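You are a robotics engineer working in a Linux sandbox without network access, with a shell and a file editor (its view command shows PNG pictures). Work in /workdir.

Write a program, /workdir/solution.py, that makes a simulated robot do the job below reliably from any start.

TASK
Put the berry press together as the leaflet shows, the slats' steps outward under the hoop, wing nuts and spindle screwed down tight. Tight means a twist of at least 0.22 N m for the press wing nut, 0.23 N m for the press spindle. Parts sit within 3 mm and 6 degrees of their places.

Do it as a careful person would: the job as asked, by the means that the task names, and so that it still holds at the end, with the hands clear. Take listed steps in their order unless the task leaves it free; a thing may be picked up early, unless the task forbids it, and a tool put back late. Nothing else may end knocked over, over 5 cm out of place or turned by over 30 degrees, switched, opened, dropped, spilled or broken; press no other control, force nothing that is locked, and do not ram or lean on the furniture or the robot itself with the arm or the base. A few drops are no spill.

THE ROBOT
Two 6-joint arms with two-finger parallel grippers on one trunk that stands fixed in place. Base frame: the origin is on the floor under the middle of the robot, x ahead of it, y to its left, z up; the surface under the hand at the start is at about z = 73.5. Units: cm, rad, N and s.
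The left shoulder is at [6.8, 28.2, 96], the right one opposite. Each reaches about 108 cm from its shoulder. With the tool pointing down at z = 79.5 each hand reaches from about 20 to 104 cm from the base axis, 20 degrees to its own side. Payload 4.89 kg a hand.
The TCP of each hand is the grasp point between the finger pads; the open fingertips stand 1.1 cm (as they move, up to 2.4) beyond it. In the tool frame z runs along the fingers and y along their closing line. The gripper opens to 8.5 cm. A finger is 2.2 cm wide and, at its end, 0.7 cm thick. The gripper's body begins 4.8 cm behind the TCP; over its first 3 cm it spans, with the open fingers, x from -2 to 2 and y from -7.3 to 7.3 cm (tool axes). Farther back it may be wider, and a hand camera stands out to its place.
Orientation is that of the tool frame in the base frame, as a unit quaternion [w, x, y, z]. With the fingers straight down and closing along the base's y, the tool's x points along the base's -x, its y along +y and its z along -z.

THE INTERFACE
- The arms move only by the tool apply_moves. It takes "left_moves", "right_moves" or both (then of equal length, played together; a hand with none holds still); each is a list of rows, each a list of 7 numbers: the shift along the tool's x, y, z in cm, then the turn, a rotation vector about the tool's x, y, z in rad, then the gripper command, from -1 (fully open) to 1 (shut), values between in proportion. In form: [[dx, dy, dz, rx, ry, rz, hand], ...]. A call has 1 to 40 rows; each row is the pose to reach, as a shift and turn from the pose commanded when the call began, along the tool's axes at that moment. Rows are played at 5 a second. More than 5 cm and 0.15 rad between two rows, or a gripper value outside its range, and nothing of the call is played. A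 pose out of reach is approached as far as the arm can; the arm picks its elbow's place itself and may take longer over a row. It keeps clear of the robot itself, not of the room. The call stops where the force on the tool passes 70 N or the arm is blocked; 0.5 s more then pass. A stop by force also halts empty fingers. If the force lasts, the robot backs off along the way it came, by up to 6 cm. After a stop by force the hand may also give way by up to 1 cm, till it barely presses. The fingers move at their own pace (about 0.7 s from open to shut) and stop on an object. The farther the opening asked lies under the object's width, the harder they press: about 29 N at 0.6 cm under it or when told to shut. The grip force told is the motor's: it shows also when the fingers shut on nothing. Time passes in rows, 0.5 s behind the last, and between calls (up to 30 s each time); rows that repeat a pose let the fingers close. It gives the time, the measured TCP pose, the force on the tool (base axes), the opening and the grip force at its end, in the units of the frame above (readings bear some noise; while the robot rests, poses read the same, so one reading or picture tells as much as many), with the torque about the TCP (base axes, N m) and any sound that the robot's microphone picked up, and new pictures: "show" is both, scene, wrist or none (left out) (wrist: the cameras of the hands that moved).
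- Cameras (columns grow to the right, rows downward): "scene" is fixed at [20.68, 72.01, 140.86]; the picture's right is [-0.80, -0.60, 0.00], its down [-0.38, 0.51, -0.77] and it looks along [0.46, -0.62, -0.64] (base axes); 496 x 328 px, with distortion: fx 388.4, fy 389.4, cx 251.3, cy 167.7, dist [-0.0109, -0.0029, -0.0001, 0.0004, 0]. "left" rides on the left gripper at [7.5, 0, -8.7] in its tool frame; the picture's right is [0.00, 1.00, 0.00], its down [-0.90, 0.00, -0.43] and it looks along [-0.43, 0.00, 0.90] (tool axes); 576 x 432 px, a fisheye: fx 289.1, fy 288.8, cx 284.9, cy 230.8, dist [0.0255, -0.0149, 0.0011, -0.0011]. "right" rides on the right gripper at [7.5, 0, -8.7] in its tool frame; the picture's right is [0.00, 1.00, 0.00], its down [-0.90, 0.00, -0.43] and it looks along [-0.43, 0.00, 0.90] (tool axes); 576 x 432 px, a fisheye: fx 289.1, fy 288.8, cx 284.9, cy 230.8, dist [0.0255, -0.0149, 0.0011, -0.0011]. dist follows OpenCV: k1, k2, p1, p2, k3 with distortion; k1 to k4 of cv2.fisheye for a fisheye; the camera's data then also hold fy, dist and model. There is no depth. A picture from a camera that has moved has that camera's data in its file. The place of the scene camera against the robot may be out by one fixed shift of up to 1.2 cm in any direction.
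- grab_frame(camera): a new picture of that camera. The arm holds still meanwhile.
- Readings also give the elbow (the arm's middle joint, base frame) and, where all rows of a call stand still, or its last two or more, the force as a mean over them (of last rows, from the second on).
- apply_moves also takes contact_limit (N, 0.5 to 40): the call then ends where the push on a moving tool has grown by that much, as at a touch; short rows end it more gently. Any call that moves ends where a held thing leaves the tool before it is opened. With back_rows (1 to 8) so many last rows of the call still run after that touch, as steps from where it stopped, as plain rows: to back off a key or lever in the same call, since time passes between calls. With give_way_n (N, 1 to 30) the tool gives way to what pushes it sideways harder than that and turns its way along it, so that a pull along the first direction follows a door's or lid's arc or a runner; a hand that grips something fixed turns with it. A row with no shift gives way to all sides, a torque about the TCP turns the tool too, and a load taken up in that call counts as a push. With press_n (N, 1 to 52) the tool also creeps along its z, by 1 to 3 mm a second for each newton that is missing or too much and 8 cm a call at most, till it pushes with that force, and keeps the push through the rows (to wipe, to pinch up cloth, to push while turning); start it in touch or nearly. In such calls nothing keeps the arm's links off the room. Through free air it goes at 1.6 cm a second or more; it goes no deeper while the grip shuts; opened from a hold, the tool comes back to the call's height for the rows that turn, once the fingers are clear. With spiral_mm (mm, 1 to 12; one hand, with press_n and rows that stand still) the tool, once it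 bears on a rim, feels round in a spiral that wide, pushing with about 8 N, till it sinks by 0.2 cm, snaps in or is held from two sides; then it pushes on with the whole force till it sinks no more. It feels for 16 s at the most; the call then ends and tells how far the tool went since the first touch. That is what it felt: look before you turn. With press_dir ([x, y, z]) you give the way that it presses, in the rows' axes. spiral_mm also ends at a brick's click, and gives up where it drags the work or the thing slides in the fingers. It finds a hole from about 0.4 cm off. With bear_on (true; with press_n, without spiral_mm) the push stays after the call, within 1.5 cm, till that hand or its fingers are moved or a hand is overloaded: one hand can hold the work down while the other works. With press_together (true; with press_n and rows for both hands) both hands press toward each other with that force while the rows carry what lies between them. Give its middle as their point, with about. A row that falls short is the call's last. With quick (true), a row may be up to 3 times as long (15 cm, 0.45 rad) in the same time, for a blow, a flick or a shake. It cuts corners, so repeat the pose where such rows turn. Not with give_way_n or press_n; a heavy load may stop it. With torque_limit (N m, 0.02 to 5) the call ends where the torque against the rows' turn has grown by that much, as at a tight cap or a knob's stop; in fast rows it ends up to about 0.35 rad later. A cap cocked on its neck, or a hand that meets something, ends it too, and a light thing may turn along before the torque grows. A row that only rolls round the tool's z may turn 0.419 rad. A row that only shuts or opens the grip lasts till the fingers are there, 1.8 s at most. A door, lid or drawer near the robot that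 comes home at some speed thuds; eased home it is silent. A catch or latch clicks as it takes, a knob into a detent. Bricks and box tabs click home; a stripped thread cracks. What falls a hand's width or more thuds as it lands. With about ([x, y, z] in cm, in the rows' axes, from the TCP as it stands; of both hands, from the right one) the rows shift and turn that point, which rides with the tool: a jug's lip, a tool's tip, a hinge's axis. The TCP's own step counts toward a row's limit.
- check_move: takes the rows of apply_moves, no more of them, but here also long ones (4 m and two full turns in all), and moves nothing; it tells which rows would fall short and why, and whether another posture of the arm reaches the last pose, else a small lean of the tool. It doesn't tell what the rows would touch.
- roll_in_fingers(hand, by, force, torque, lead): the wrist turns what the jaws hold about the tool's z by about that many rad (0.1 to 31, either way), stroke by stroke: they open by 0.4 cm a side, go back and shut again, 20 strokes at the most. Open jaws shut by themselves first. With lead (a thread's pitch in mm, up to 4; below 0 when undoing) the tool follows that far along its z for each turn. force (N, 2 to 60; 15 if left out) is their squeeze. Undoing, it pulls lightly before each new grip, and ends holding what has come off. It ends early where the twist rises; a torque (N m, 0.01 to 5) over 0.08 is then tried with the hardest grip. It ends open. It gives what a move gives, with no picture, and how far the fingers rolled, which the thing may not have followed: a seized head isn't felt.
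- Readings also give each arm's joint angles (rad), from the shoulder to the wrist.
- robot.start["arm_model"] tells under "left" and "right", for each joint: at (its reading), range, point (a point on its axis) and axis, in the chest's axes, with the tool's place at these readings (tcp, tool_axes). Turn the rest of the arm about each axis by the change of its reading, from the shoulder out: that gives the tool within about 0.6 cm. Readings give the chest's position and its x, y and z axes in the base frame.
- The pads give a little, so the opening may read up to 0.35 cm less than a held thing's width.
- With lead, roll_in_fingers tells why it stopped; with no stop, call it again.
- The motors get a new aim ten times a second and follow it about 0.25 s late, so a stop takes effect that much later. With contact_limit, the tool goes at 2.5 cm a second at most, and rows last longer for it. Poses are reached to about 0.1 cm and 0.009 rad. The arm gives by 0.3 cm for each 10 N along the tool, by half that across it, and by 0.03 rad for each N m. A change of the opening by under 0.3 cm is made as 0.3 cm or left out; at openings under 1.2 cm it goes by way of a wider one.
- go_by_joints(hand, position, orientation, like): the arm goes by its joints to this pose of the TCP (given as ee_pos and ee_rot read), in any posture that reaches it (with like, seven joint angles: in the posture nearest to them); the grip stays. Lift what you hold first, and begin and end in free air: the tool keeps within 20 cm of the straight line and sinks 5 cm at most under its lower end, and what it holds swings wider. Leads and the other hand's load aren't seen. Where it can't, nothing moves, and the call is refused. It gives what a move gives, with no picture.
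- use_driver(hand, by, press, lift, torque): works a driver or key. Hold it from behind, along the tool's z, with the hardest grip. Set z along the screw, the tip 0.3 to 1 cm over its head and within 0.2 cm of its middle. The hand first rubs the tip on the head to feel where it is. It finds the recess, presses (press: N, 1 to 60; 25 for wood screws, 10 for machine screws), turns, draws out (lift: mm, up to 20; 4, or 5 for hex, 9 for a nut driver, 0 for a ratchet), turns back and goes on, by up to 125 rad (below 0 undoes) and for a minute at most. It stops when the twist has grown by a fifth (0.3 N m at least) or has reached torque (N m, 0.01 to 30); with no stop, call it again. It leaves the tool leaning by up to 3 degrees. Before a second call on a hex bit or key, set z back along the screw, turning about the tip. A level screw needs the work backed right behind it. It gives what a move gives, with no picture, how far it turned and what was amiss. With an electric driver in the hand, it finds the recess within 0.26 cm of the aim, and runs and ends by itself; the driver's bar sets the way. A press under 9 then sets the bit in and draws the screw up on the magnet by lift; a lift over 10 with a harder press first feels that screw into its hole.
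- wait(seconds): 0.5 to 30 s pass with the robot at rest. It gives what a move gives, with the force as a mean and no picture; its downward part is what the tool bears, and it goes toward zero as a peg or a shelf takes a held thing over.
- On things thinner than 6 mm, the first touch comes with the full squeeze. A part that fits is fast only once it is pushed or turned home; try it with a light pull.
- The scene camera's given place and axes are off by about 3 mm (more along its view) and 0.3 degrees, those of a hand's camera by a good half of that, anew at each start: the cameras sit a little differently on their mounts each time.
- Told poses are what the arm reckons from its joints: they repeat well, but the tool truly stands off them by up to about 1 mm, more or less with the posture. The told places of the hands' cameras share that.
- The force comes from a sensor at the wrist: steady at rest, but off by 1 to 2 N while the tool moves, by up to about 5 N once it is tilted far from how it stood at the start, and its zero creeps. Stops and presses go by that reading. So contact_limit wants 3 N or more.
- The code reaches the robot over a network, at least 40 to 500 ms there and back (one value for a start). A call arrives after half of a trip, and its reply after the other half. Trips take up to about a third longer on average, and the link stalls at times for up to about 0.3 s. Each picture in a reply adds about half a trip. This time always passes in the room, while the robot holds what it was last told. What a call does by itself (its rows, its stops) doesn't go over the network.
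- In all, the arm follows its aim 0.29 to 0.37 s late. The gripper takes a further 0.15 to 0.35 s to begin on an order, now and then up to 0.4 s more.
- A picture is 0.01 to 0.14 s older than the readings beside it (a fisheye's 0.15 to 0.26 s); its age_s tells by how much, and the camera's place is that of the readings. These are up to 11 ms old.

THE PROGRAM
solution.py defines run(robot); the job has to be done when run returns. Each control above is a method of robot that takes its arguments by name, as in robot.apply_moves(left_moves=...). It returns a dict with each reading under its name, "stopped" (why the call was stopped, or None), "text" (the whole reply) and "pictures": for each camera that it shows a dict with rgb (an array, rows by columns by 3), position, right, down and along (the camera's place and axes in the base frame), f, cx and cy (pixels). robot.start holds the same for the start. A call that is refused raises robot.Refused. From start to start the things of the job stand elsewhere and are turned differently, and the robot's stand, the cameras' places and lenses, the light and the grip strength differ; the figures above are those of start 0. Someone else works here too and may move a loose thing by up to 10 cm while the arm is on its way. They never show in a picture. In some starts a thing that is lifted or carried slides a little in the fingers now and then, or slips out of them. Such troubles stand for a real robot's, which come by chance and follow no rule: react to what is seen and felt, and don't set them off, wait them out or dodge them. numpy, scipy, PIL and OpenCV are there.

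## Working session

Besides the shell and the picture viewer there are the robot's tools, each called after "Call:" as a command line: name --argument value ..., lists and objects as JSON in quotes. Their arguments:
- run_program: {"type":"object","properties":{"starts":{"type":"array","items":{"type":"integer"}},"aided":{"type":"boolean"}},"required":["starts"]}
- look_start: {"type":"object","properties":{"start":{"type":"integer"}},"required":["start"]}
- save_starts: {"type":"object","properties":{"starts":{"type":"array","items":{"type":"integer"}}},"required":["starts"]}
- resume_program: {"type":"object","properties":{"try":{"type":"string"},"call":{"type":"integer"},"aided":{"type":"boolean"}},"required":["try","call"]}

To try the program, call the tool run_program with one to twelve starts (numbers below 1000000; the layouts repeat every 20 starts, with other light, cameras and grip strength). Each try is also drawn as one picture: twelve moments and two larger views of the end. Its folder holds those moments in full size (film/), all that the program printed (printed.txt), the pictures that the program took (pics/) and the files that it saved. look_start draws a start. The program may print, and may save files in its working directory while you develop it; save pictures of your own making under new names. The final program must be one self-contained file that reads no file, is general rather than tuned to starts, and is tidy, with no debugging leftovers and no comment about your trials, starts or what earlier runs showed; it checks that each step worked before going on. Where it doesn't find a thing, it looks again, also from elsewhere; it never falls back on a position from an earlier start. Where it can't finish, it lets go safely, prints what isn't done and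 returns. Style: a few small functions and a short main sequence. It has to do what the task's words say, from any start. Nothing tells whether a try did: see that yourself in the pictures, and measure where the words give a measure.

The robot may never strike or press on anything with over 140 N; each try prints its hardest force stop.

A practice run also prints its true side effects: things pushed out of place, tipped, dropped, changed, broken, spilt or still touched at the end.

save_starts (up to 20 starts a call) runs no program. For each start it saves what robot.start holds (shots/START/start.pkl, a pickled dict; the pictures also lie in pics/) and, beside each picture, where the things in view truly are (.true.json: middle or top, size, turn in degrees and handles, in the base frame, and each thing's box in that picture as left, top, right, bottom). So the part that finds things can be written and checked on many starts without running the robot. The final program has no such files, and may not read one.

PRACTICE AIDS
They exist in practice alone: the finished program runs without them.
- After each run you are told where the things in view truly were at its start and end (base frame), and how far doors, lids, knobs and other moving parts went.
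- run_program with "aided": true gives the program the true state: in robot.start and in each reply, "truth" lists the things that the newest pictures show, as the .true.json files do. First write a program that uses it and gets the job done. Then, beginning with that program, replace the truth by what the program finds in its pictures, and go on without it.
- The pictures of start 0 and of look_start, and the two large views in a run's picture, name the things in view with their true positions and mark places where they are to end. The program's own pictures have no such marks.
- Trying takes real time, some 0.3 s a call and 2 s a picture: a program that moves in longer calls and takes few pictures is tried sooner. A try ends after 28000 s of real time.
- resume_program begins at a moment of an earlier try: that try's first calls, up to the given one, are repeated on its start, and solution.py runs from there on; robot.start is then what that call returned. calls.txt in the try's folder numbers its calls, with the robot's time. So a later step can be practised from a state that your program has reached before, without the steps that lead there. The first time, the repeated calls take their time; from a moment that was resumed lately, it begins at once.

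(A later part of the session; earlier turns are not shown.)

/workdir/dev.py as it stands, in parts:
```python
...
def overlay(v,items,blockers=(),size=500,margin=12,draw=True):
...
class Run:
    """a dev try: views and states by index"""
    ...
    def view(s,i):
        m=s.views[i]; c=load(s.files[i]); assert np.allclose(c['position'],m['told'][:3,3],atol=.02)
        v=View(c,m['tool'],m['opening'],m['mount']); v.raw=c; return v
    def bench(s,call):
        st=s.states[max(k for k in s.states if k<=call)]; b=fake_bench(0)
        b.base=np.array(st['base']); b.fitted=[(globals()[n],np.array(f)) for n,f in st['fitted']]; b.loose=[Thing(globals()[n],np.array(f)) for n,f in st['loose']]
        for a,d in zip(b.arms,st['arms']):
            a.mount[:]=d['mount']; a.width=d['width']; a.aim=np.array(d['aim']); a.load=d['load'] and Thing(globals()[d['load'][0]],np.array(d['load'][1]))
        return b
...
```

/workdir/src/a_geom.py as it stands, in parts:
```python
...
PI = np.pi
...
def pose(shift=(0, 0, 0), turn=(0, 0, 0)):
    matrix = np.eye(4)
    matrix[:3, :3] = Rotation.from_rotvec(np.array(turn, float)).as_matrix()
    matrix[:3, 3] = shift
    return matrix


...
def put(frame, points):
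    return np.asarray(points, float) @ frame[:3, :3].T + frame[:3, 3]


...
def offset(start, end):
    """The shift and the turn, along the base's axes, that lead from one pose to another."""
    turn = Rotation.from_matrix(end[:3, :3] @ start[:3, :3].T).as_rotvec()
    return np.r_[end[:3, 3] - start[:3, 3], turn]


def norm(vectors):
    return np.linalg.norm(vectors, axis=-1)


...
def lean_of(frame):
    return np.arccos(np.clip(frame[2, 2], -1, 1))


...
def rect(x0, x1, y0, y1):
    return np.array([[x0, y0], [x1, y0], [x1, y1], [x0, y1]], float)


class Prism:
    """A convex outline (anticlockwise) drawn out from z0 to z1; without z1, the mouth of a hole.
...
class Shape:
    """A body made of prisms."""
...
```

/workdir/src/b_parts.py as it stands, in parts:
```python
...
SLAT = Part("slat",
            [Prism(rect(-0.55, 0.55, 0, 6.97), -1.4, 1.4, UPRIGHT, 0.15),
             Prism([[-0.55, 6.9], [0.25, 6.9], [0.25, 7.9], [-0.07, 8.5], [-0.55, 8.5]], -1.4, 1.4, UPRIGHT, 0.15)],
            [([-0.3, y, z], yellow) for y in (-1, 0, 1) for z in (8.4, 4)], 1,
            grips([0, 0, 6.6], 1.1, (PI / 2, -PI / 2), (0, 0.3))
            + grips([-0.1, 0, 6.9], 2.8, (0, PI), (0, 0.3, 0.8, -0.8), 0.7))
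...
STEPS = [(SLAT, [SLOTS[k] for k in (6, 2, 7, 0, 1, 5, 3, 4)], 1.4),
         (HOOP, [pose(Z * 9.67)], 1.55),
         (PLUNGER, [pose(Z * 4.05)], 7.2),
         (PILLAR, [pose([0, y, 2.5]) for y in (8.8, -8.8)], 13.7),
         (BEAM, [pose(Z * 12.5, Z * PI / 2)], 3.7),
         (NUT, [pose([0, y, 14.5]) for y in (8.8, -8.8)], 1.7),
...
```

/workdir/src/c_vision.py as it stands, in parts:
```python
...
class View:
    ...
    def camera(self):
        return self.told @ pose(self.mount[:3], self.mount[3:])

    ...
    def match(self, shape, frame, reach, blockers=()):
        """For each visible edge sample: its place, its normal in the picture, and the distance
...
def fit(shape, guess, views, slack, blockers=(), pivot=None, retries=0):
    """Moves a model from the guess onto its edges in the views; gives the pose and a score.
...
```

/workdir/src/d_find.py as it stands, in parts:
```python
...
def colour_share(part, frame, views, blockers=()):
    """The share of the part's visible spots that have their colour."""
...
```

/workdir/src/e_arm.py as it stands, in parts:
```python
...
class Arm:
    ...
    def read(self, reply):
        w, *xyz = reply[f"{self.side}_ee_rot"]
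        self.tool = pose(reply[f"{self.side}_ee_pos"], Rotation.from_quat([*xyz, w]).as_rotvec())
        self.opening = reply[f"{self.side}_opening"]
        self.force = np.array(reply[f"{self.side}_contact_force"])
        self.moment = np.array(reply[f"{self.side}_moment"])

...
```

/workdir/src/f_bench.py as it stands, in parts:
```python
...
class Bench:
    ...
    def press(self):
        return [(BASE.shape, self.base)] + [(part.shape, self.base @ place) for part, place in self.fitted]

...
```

View /tmp/m.png

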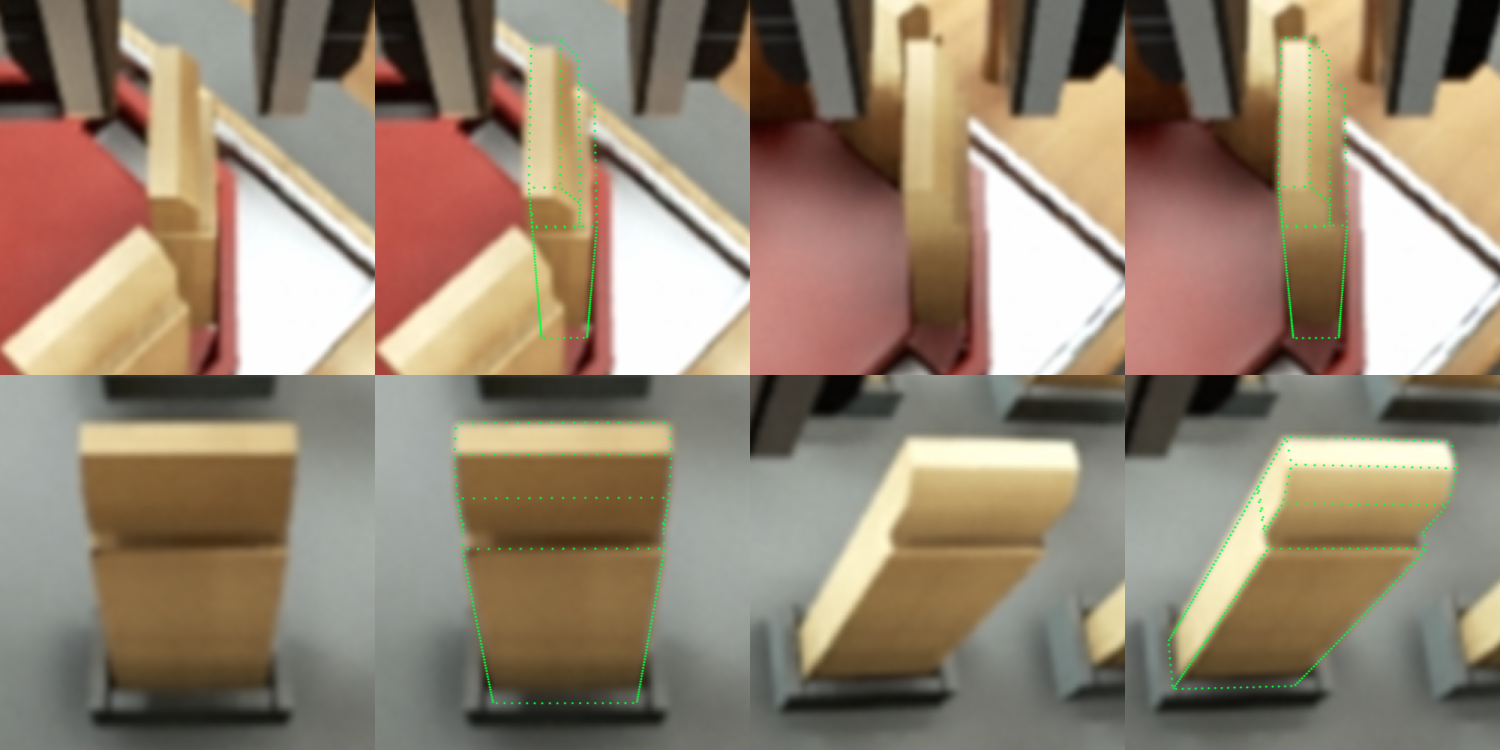

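```bash
cd /workdir && grep -h "placed" runs/021_start1/log.txt | cut -c1-100; sed -n '/^c63 /,/^c78 /p' runs/021_start5/log.txt | cut -c1-200;  sed -n '/^c64 /,/^c77 /p' runs/021_start5/calls_log.txt | cut -c1-200; grep calibrated runs/021_start[15]/log.txt; ls runs/021_start5; cat runs/021_start5/printed.txt | head
```

```text
c46 v17 placed [0.03 -0.13 0.14]d[-0.6 0. 0.3] 0.71
c61 v21 placed [-0.05 0.09 0.11]d[-0.2 0.1 -0.1] 0.71
c76 v25 placed [0.01 -0.05 0.05]d[-0.1 -0.3 -1.] 0.66
c102 v32 placed [0.01 0.14 0.11]d[0.4 -0.3 0.3] 0.76
c117 v36 placed [0.21 0.18 0.12]d[1. -1.8 0.3] 0.69
c132 v40 placed [-0.25 -0.08 0.02]d[-0.9 1.6 -0.] 0.63
c147 v44 placed [-0.03 -0.03 0.08]d[0.1 0.2 0.2] 0.80
c162 v48 placed [-0.22 0.04 -0.02]d[0.5 1.8 0.5] 0.73
c179 v53 placed [-0.01 0.07 0.11]d[1.5 0.6 -0.4] 0.28
c63 v22 base [-0.03 0.01 -0.]d[0. 0. -0.] 0.67
c63 v22 placed [-0.02 -0.02 -0.04]d[-0.2 0. -0.1] 0.72
c63 v22 PLAN slat 0.34 left [0. 0. 8.15]r[-90. 0. 180.] 1.10
c65 v23 pick slat left [80.06 37.97 74.36]r[179.9 -0. 0.1] [0. 0.04 0.]d[0. 0. -1.1] 0.77
c68 v23 gripped [-0.07 -0.02 0.03]d[-0.2 -0.2 -0.1] 1.08 [-0.3 1.2 0.9]
c70 v24 slip? [0.07 0.03 -0.05]d[-0.2 0.1 -0.1] 0.75
c70 v24 held [0.01 0. 0.]d[-0. 0. -0.] 0.72 1.08
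c72 v25 slip? [-0.05 -0.01 0.03]d[0. -0.1 -0.] 0.70
c72 v25 held [-0.01 -0. -0.]d[-0. 0. -0.] 0.70 1.08
c72 v25 base [0.04 -0.07 -0.]d[-0. 0. 0.2] 0.67
c72 v25 miss [0.09 -0.03 -0.03]d[0.2 0.1 0.2] lag [-0.05 -0. 0.03]d[-0.2 -0.1 0.]
c74 v25 lowered [-0.07 -0. 0.8]d[-0.2 -0.1 -0.2] [0.6 1.4 0.4] [-0.12 -0.11 0.03]
c75 v25 lowered [-0.02 -0.02 -0.1]d[-0.2 -0.1 -0.2] [-0.7 1.7 5.2] [-0.16 0.02 0.03]
c78 v26 base [0.01 -0.04 -0.]d[-0. 0. 0.] 0.66
c64 t172.6 apply_moves left n16 {} p[80.01, 37.98, 86.81] q-1.686 f[0.3, 1.4, 0.5] m[-0.19, 0.04, 0.0] o2.9 g0.0 
c66 t174.0 apply_moves left n1 {} p[80.01, 37.98, 85.82] q-1.703 f[0.4, 1.1, 1.0] m[-0.16, 0.08, 0.01] o2.9 g0.1 
c67 t176.5 apply_moves left n9 {'contact_limit': 6} p[80.0, 37.97, 82.55] q-1.703 f[0.1, 1.2, 1.1] m[-0.17, 0.04, 0.01] o2.9 g0.1 
c68 t178.1 apply_moves left n3 {} p[80.0, 37.97, 82.54] q-1.703 f[-0.3, 1.2, 0.9] m[-0.16, -0.01, 0.0] o1.08 g27.7 
c69 t179.8 apply_moves left n5 {} p[80.05, 37.98, 86.05] q-1.703 f[0.1, 1.4, -0.5] m[-0.2, 0.02, 0.01] o1.08 g28.0 
c71 t186.6 apply_moves left n29 {} p[75.65, 2.1, 87.48] q1.131 f[0.2, 1.4, -0.1] m[-0.2, 0.05, 0.01] o1.08 g27.5 
c73 t187.8 apply_moves left n1 {} p[75.72, 2.03, 87.26] q1.133 f[0.4, 1.3, 0.0] m[-0.19, 0.07, 0.01] o1.08 g28.0 
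c74 t190.7 apply_moves left n11 {'contact_limit': 4} p[75.67, 2.07, 86.05] q1.133 f[0.6, 1.4, 0.4] m[-0.12, -0.11, 0.03] o1.08 g27.9 
c75 t193.3 apply_moves left n10 {'contact_limit': 8} p[75.72, 2.05, 85.15] q1.133 f[-0.7, 1.7, 5.2] m[-0.16, 0.02, 0.03] o1.08 g27.8 
c76 t195.4 apply_moves left n3 {} p[75.72, 2.05, 85.15] q1.133 f[-0.1, 1.6, 1.5] m[-0.23, -0.01, 0.01] o1.99 g0.1 
c77 t196.9 apply_moves left n4 {} p[75.69, 2.06, 89.46] q1.133 f[0.3, 0.9, 0.1] m[-0.12, 0.05, 0.0] o1.99 g0.1 
runs/021_start1/log.txt:c11 v5 calibrated left [-0.01 -0.03 0.2]d[0. 0.3 0.2] [67.51 6.4 74.35]r[0. -0.2 -0.] 0.62
runs/021_start1/log.txt:c20 v9 calibrated right [0.18 0.18 -0.08]d[-0.1 -0. -0.] [67.48 6.34 74.19]r[0.2 0.3 0.1] 0.59
runs/021_start5/log.txt:c11 v5 calibrated left [-0.11 0.06 0.13]d[0.1 0.1 0.1] [72.47 5.32 74.27]r[-0.3 -0.1 -0.] 0.63
runs/021_start5/log.txt:c20 v9 calibrated right [0.23 0.11 0.05]d[-0.1 0.1 0.] [72.5 5.41 74.36]r[-0.4 -0.3 0.1] 0.61
calls.txt
calls_log.txt
dbg.pkl
film
film.png
log.txt
pics
printed.txt
solution.py
```

```bash
cd /workdir && cat > /tmp/t.py <<'E'
exec(open('dev.py').read())
import re
def insp(b,part,place,views,others):
    f,s=fit(part.shape,b.base@place,views,[0.4,0.4,0.3,0.05,0.05,0.3 if part.lead else 0.05],others,retries=2)
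    d=put(f,part.shape.heart)-put(b.base@place,part.shape.heart)
    return f"{s:.2f}/{colour_share(part,f,views,others):.2f} {d.round(2)} l{np.degrees(lean_of(f)):.1f} y{np.degrees(offset(b.base@place,f)[5]):.0f}"
for d in ('021_start2','021_start5','021_start1','021_start6'):
    R=Run('runs/'+d); print(d)
    for l in open(f'runs/{d}/log.txt'):
        m=re.match(r'c(\d+) v(\d+) placed',l)
        if not m: continue
        c,vi=map(int,m.groups()); b=R.bench(c); v=R.view(vi); part,place=b.fitted[-1]
        if d[-1] in '16' and part is SLAT: continue
        out=insp(b,part,place,[v],b.press()[:-1])
        nxt=[(p,pl) for p,pls,_ in STEPS for pl in pls][len(b.fitted):][:1]
        print('  ',part.name,out,' | next absent:',*[p.name+' '+insp(b,p,pl,[v],b.press())[:9] for p,pl in nxt])
E
python3 - < /tmp/t.py
```

```text
021_start2
   slat 0.67/1.00 [-0.05 -0.11  0.17] l0.8 y-0  | next absent: slat 0.31/0.70
   slat 0.77/1.00 [-0.05 -0.01 -0.06] l0.0 y-0  | next absent: slat 0.37/1.00
   slat 0.59/1.00 [ 0.07 -0.16 -0.02] l1.5 y-0  | next absent: slat 0.35/0.68
   slat 0.66/1.00 [-0.02 -0.02 -0.01] l0.6 y-0  | next absent: slat 0.41/0.36
   slat 0.66/1.00 [ 0.07  0.04 -0.02] l1.8 y0  | next absent: slat 0.33/0.60
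   slat 0.56/1.00 [-0.13 -0.02 -0.01] l1.9 y0  | next absent: slat 0.48/0.41
   slat 0.75/1.00 [-0.02 -0.02  0.05] l0.5 y-0  | next absent: slat 0.42/0.15
   slat 0.71/1.00 [-0.08  0.02 -0.09] l1.4 y0  | next absent: hoop 0.28/0.05
   hoop 0.58/0.91 [-0.15  0.27  0.17] l2.3 y-1  | next absent: plunger 0.39/1.00
   plunger 0.71/1.00 [-0.15  0.1   0.  ] l0.2 y-0  | next absent: pillar 0.54/0.00
   pillar 0.79/0.00 [ 0.   -0.03  0.01] l0.5 y-0  | next absent: pillar 0.54/0.00
   pillar 0.74/0.00 [-0.06 -0.03  0.07] l0.2 y-0  | next absent: beam 0.29/1.00
   beam 0.85/1.00 [ 0.   -0.07  0.1 ] l0.5 y0  | next absent: wing nut 0.22/0.80
   wing nut 0.39/1.00 [-0.02 -0.04 -0.  ] l0.1 y-7  | next absent: wing nut 0.00/0.00
   wing nut 0.39/1.00 [ 0.09  0.   -0.01] l0.2 y0  | next absent: spindle 0.31/0.29
021_start5
   slat 0.76/1.00 [-0.05 -0.04  0.01] l0.1 y-0  | next absent: slat 0.36/0.76
   slat 0.72/1.00 [-0.02 -0.   -0.04] l0.2 y-0  | next absent: slat 0.58/0.89
   slat 0.72/1.00 [ 0.02 -0.08 -0.08] l2.4 y-0  | next absent: slat 0.50/0.72
   slat 0.79/1.00 [-0.06  0.11  0.02] l0.7 y-0  | next absent: slat 0.33/0.53
   slat 0.67/1.00 [0.03 0.08 0.04] l1.9 y1  | next absent: slat 0.32/0.87
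   slat 0.62/1.00 [-0.19  0.06 -0.01] l1.8 y-0  | next absent: slat 0.40/0.77
   slat 0.75/1.00 [-0.06 -0.05  0.01] l0.2 y-1  | next absent: slat 0.51/0.59
   slat 0.76/1.00 [-0.09  0.06 -0.04] l1.4 y0  | next absent: hoop 0.27/0.00
   hoop 0.56/0.93 [-0.   -0.24 -0.18] l0.9 y0  | next absent: plunger 0.46/1.00
   plunger 0.70/1.00 [ 0.02  0.02 -0.01] l0.5 y0  | next absent: pillar 0.63/0.00
   pillar 0.83/0.00 [0.09 0.07 0.02] l0.1 y-0  | next absent: pillar 0.00/0.00
   pillar 0.72/0.00 [-0.07  0.07  0.05] l0.3 y0  | next absent: beam 0.33/1.00
   beam 0.82/1.00 [0.03 0.03 0.02] l0.6 y0  | next absent: wing nut 0.19/1.00
   wing nut 0.48/1.00 [ 0.03 -0.07  0.01] l0.2 y-2  | next absent: wing nut 0.47/1.00
   wing nut 0.40/0.79 [ 0.05 -0.52  0.11] l0.3 y0  | next absent: spindle 0.33/0.43
   spindle 0.53/1.00 [-0.03  0.05 -0.01] l0.4 y5  | next absent:
021_start1
   hoop 0.54/0.97 [-0.71  0.41 -0.26] l3.5 y-0  | next absent: plunger 0.48/1.00
021_start6
   hoop 0.57/0.86 [-0.06  0.06 -0.14] l0.6 y-1  | next absent: plunger 0.43/1.00
```

```bash
cd /workdir && cat > /tmp/t.py <<'E'
exec(open('dev.py').read())
ims=[]
for d,vi,call in (('021_start5',71,311),('021_start5',76,467),('021_start2',77,360),('021_start5',86,546)):
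    R=Run('runs/'+d); b=R.bench(call); v=R.view(vi); part,place=b.fitted[-1]
    best=max(((fit(part.shape,b.base@place@pose(turn=Z*a),[v],[.2,.2,.2,.01,.01,.3],b.press()[:-1]),a) for a in np.arange(0,PI,0.2)),key=lambda e:e[0][1])
    f=best[0][0]; print(best[0][1],offset(b.base@place,f))
    ims+= [overlay(v,[(part.shape,f)],draw=False,margin=30),overlay(v,[(part.shape,f)],margin=30)]
import cv2
cv2.imwrite('/tmp/m.png',cv2.resize(np.vstack([np.hstack(ims[:4]),np.hstack(ims[4:])])[...,::-1],None,fx=.75,fy=.75,interpolation=cv2.INTER_AREA))
E
python3 - < /tmp/t.py
```

```text
0.7007977274314179 [ 0.018 -0.089  0.024  0.     0.     0.479]
0.6890913165049638 [-0.033  0.008 -0.02  -0.     0.     0.429]
0.6552563364522969 [-0.018 -0.049  0.022 -0.     0.     0.547]
0.5246892281319907 [-0.011  0.021 -0.026  0.    -0.001  0.178]
```

View /tmp/m.png

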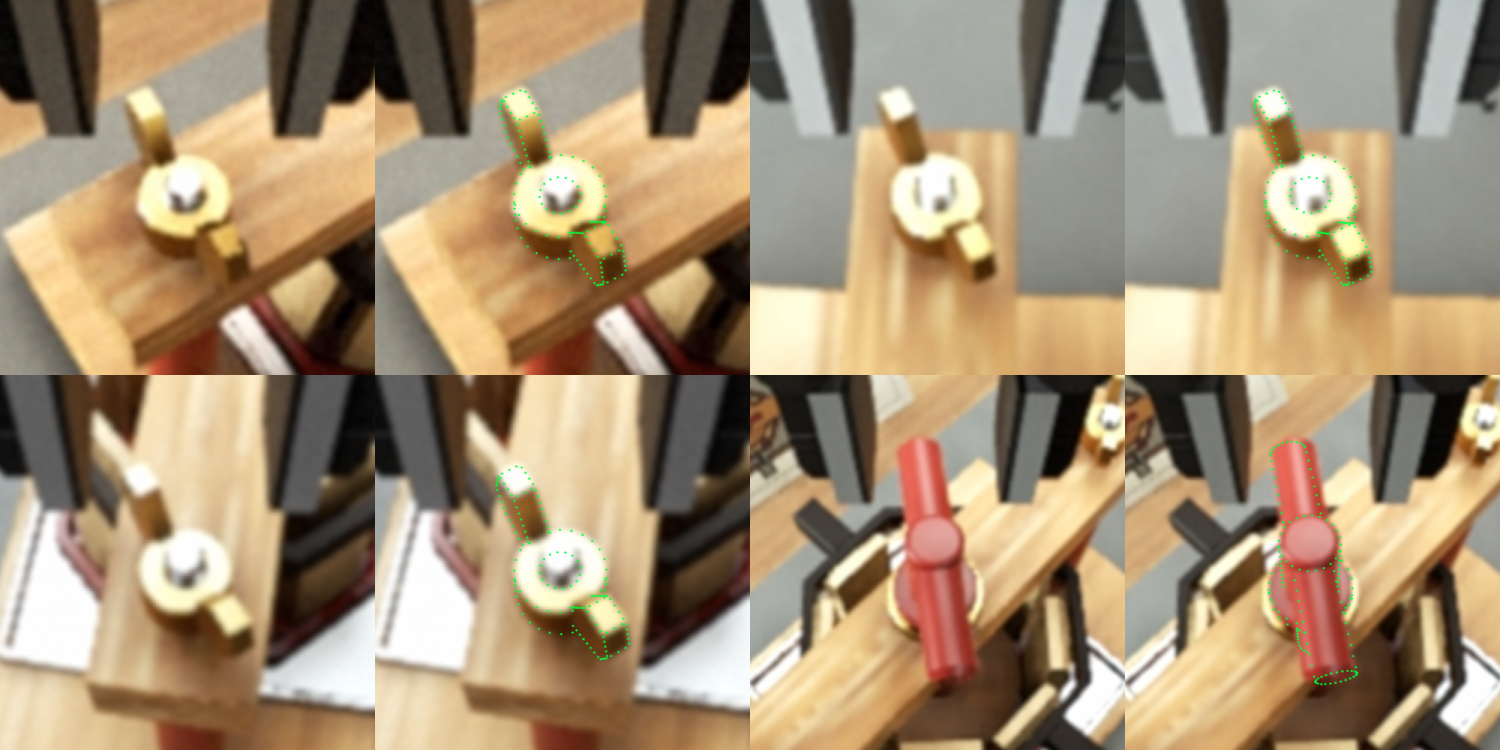

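```bash
cd /workdir && sed -n '/^c311 /,/^c467 /p' runs/021_start5/log.txt | cut -c1-150 | awk 'NR<=34 || NR%3==0' ; cat > /tmp/t.py <<'E'
exec(open('dev.py').read())
import cv2
R=Run('runs/021_start5'); b0=R.bench(35); v=R.view(43)
HOLD=Shape(Prism(rect(-0.95,0.95,-1.8,1.8),0,1.2))
T=[(HOLD,t.frame) for t in b0.loose if t.part is SLAT]
T=sorted(T,key=lambda e:norm(e[1][:3,3]-v.camera[:3,3]))[:5]
ims=[overlay(v,T,size=700)]
v=R.view(77); ims.append(cv2.resize(v.raw['rgb'][::-1,::-1],(933,700),interpolation=cv2.INTER_CUBIC))
cv2.imwrite('/tmp/m.png',np.hstack(ims)[...,::-1])
E
python3 - < /tmp/t.py
```

```text
c311 v71 base [0.01 0.1 0.]d[0. 0. 0.] 0.65
c311 v71 placed [0.02 -0.07 0.02]d[-0.2 0.1 -0.9] 0.44
c311 v71 PLAN wing nut 4.04 left [0. 0. 2.78]r[0. 0. 180.] 1.80
c314 v72 pick wing nut left [67.41 -11.07 74.35]r[120.8 -0. 0.] [-0.12 -0.08 -0.]d[0. -0. 0.5] 0.70
c317 v72 gripped [0.08 -0.03 0.04]d[0.1 -0.1 -0.1] 1.78 [1. 1.9 1.2]
c319 v73 slip? [-0.02 0. 0.06]d[0. -0.9 0.] 0.73
c319 v73 held [0.01 0.01 0.01]d[0. -0. 0.] 0.69 1.78
c321 v74 slip? [0.09 -0. -0.02]d[-0. -0.1 0.1] 0.56
c321 v74 held [0.01 -0.01 0.]d[-0. 0. 0.] 0.48 1.78
c321 v74 base [0.05 -0.17 -0.]d[-0. 0. 0.] 0.69
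c321 v74 miss [-0.01 -0.15 -0.07]d[-0.3 0.1 0.1] lag [0.05 -0.03 0.08]d[0.3 -0.1 -0.]
c323 v75 slip? [0.09 -0. 0.]d[-0. -0.1 0.1] 0.50
c323 v75 held [0.01 -0.01 0.]d[-0. 0. 0.] 0.44 1.78
c323 v75 base [0.02 -0.01 -0.]d[-0. 0. 0.1] 0.70
c323 v75 miss [-0.07 0.06 0.]d[-0.3 0.1 0.3] lag [0.09 -0.08 0.]d[0.3 -0.1 -0.2]
c325 v75 lowered [0.07 -0.06 1.66]d[0.3 -0.1 -0.3] [0.1 1.9 1.5] [-0.22 0.11 0.01]
c327 v75 lowered [-0.03 0.03 1.57]d[-0. 0.3 0.2] [0.5 1.7 0.8] [-0.24 0.16 0.01]
c329 v75 lowered [0.03 -0.05 1.5]d[-0. 0.3 0.2] [0.7 1.8 0.] [-0.27 0.1 0.]
c331 v75 lowered [0.01 0.08 1.52]d[-0.2 -0.4 -0.3] [0.9 1.4 -0.1] [-0.18 0.15 0.01]
c333 v75 lowered [0.02 -0.03 1.67]d[-0. 0.3 0.2] [0.4 1.4 1.5] [-0.19 0.08 0.01]
c335 v75 lowered [-0.09 -0.03 1.57]d[0.2 -0.1 -0.2] [0.6 1.4 1.1] [-0.22 0.21 0.01]
c337 v75 lowered [0.02 0.01 1.6]d[-0.2 -0.4 0.3] [0.4 1.6 1.1] [-0.28 0.14 0.01]
c339 v75 lowered [0.08 -0.01 1.14]d[-0.1 0.4 -0.2] [0.8 2.3 1.1] [-0.33 0.13 0.02]
c340 v75 lowered [0.04 -0.05 0.78]d[-0.1 0.4 -0.3] [0.6 1.6 1.2] [-0.28 0.13 0.]
c341 v75 stroke 0.67 0.67 [0.4 -5.8 2.3] [-0.43 0.05 0.04] 1.78
c346 v75 stroke 0.60 0.37 [-4.7 -11. 3.1] [-0.47 0.35 0.05] 1.78
c351 v75 stroke 0.54 0.45 [-4.1 -8.3 0.1] [-0.35 0.31 0.03] 1.78
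c356 v75 stroke 0.48 0.39 [-0.7 3.6 0.3] [-0.2 0.08 0.05] 1.78
c361 v75 stroke 0.42 0.39 [7. 2.7 0.5] [-0.17 0.01 0.05] 1.78
c366 v75 stroke 0.35 0.39 [0.9 -6.2 0.3] [-0.41 0.02 0.03] 1.78
c371 v75 stroke 0.29 0.22 [-5.8 -7.1 0.2] [-0.34 0.24 0.05] 1.68
c376 v75 stroke 0.23 0.12 [-5. 4.9 0.6] [-0.05 0.19 0.04] 1.68
c381 v75 stroke 0.17 0.16 [6.6 2. 0.1] [-0.29 0.13 0.07] 1.68
c386 v75 stroke 0.10 0.14 [-3.3 -7.7 1.2] [-0.44 0.21 0.04] 1.65
c392 v75 twist 0.04 0.22 1.68
c395 v75 twist 0.04 0.08 1.71
c398 v75 twist 0.06 -0.07 1.68
c401 v75 twist 0.08 -0.22 1.68
c404 v75 twist 0.09 -0.37 1.68
c407 v75 twist 0.10 -0.52 1.68
c410 v75 twist 0.12 -0.67 1.68
c413 v75 twist 0.11 -0.82 1.68
c416 v75 twist 0.08 -0.97 1.68
c419 v75 twist 0.08 -1.12 1.68
c422 v75 twist 0.05 -1.27 1.71
c425 v75 twist 0.08 -1.42 1.71
c428 v75 twist 0.05 -1.57 1.71
c431 v75 twist 0.06 -1.72 1.68
c434 v75 twist 0.07 -1.87 1.68
c437 v75 twist 0.06 -2.02 1.68
c440 v75 twist 0.07 -2.17 1.68
c443 v75 twist 0.07 -2.32 1.68
c446 v75 twist 0.06 -2.47 1.68
c449 v75 twist 0.05 -2.62 1.68
c452 v75 twist 0.08 -2.77 1.68
c454 v75 stroke 0.10 -0.10 [-5. 3.6 -0.3] [0.02 0.16 0.06] 1.68
c461 v75 twist 0.21 -0.93 1.68
c464 v75 twist 0.35 -1.08 1.68
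```

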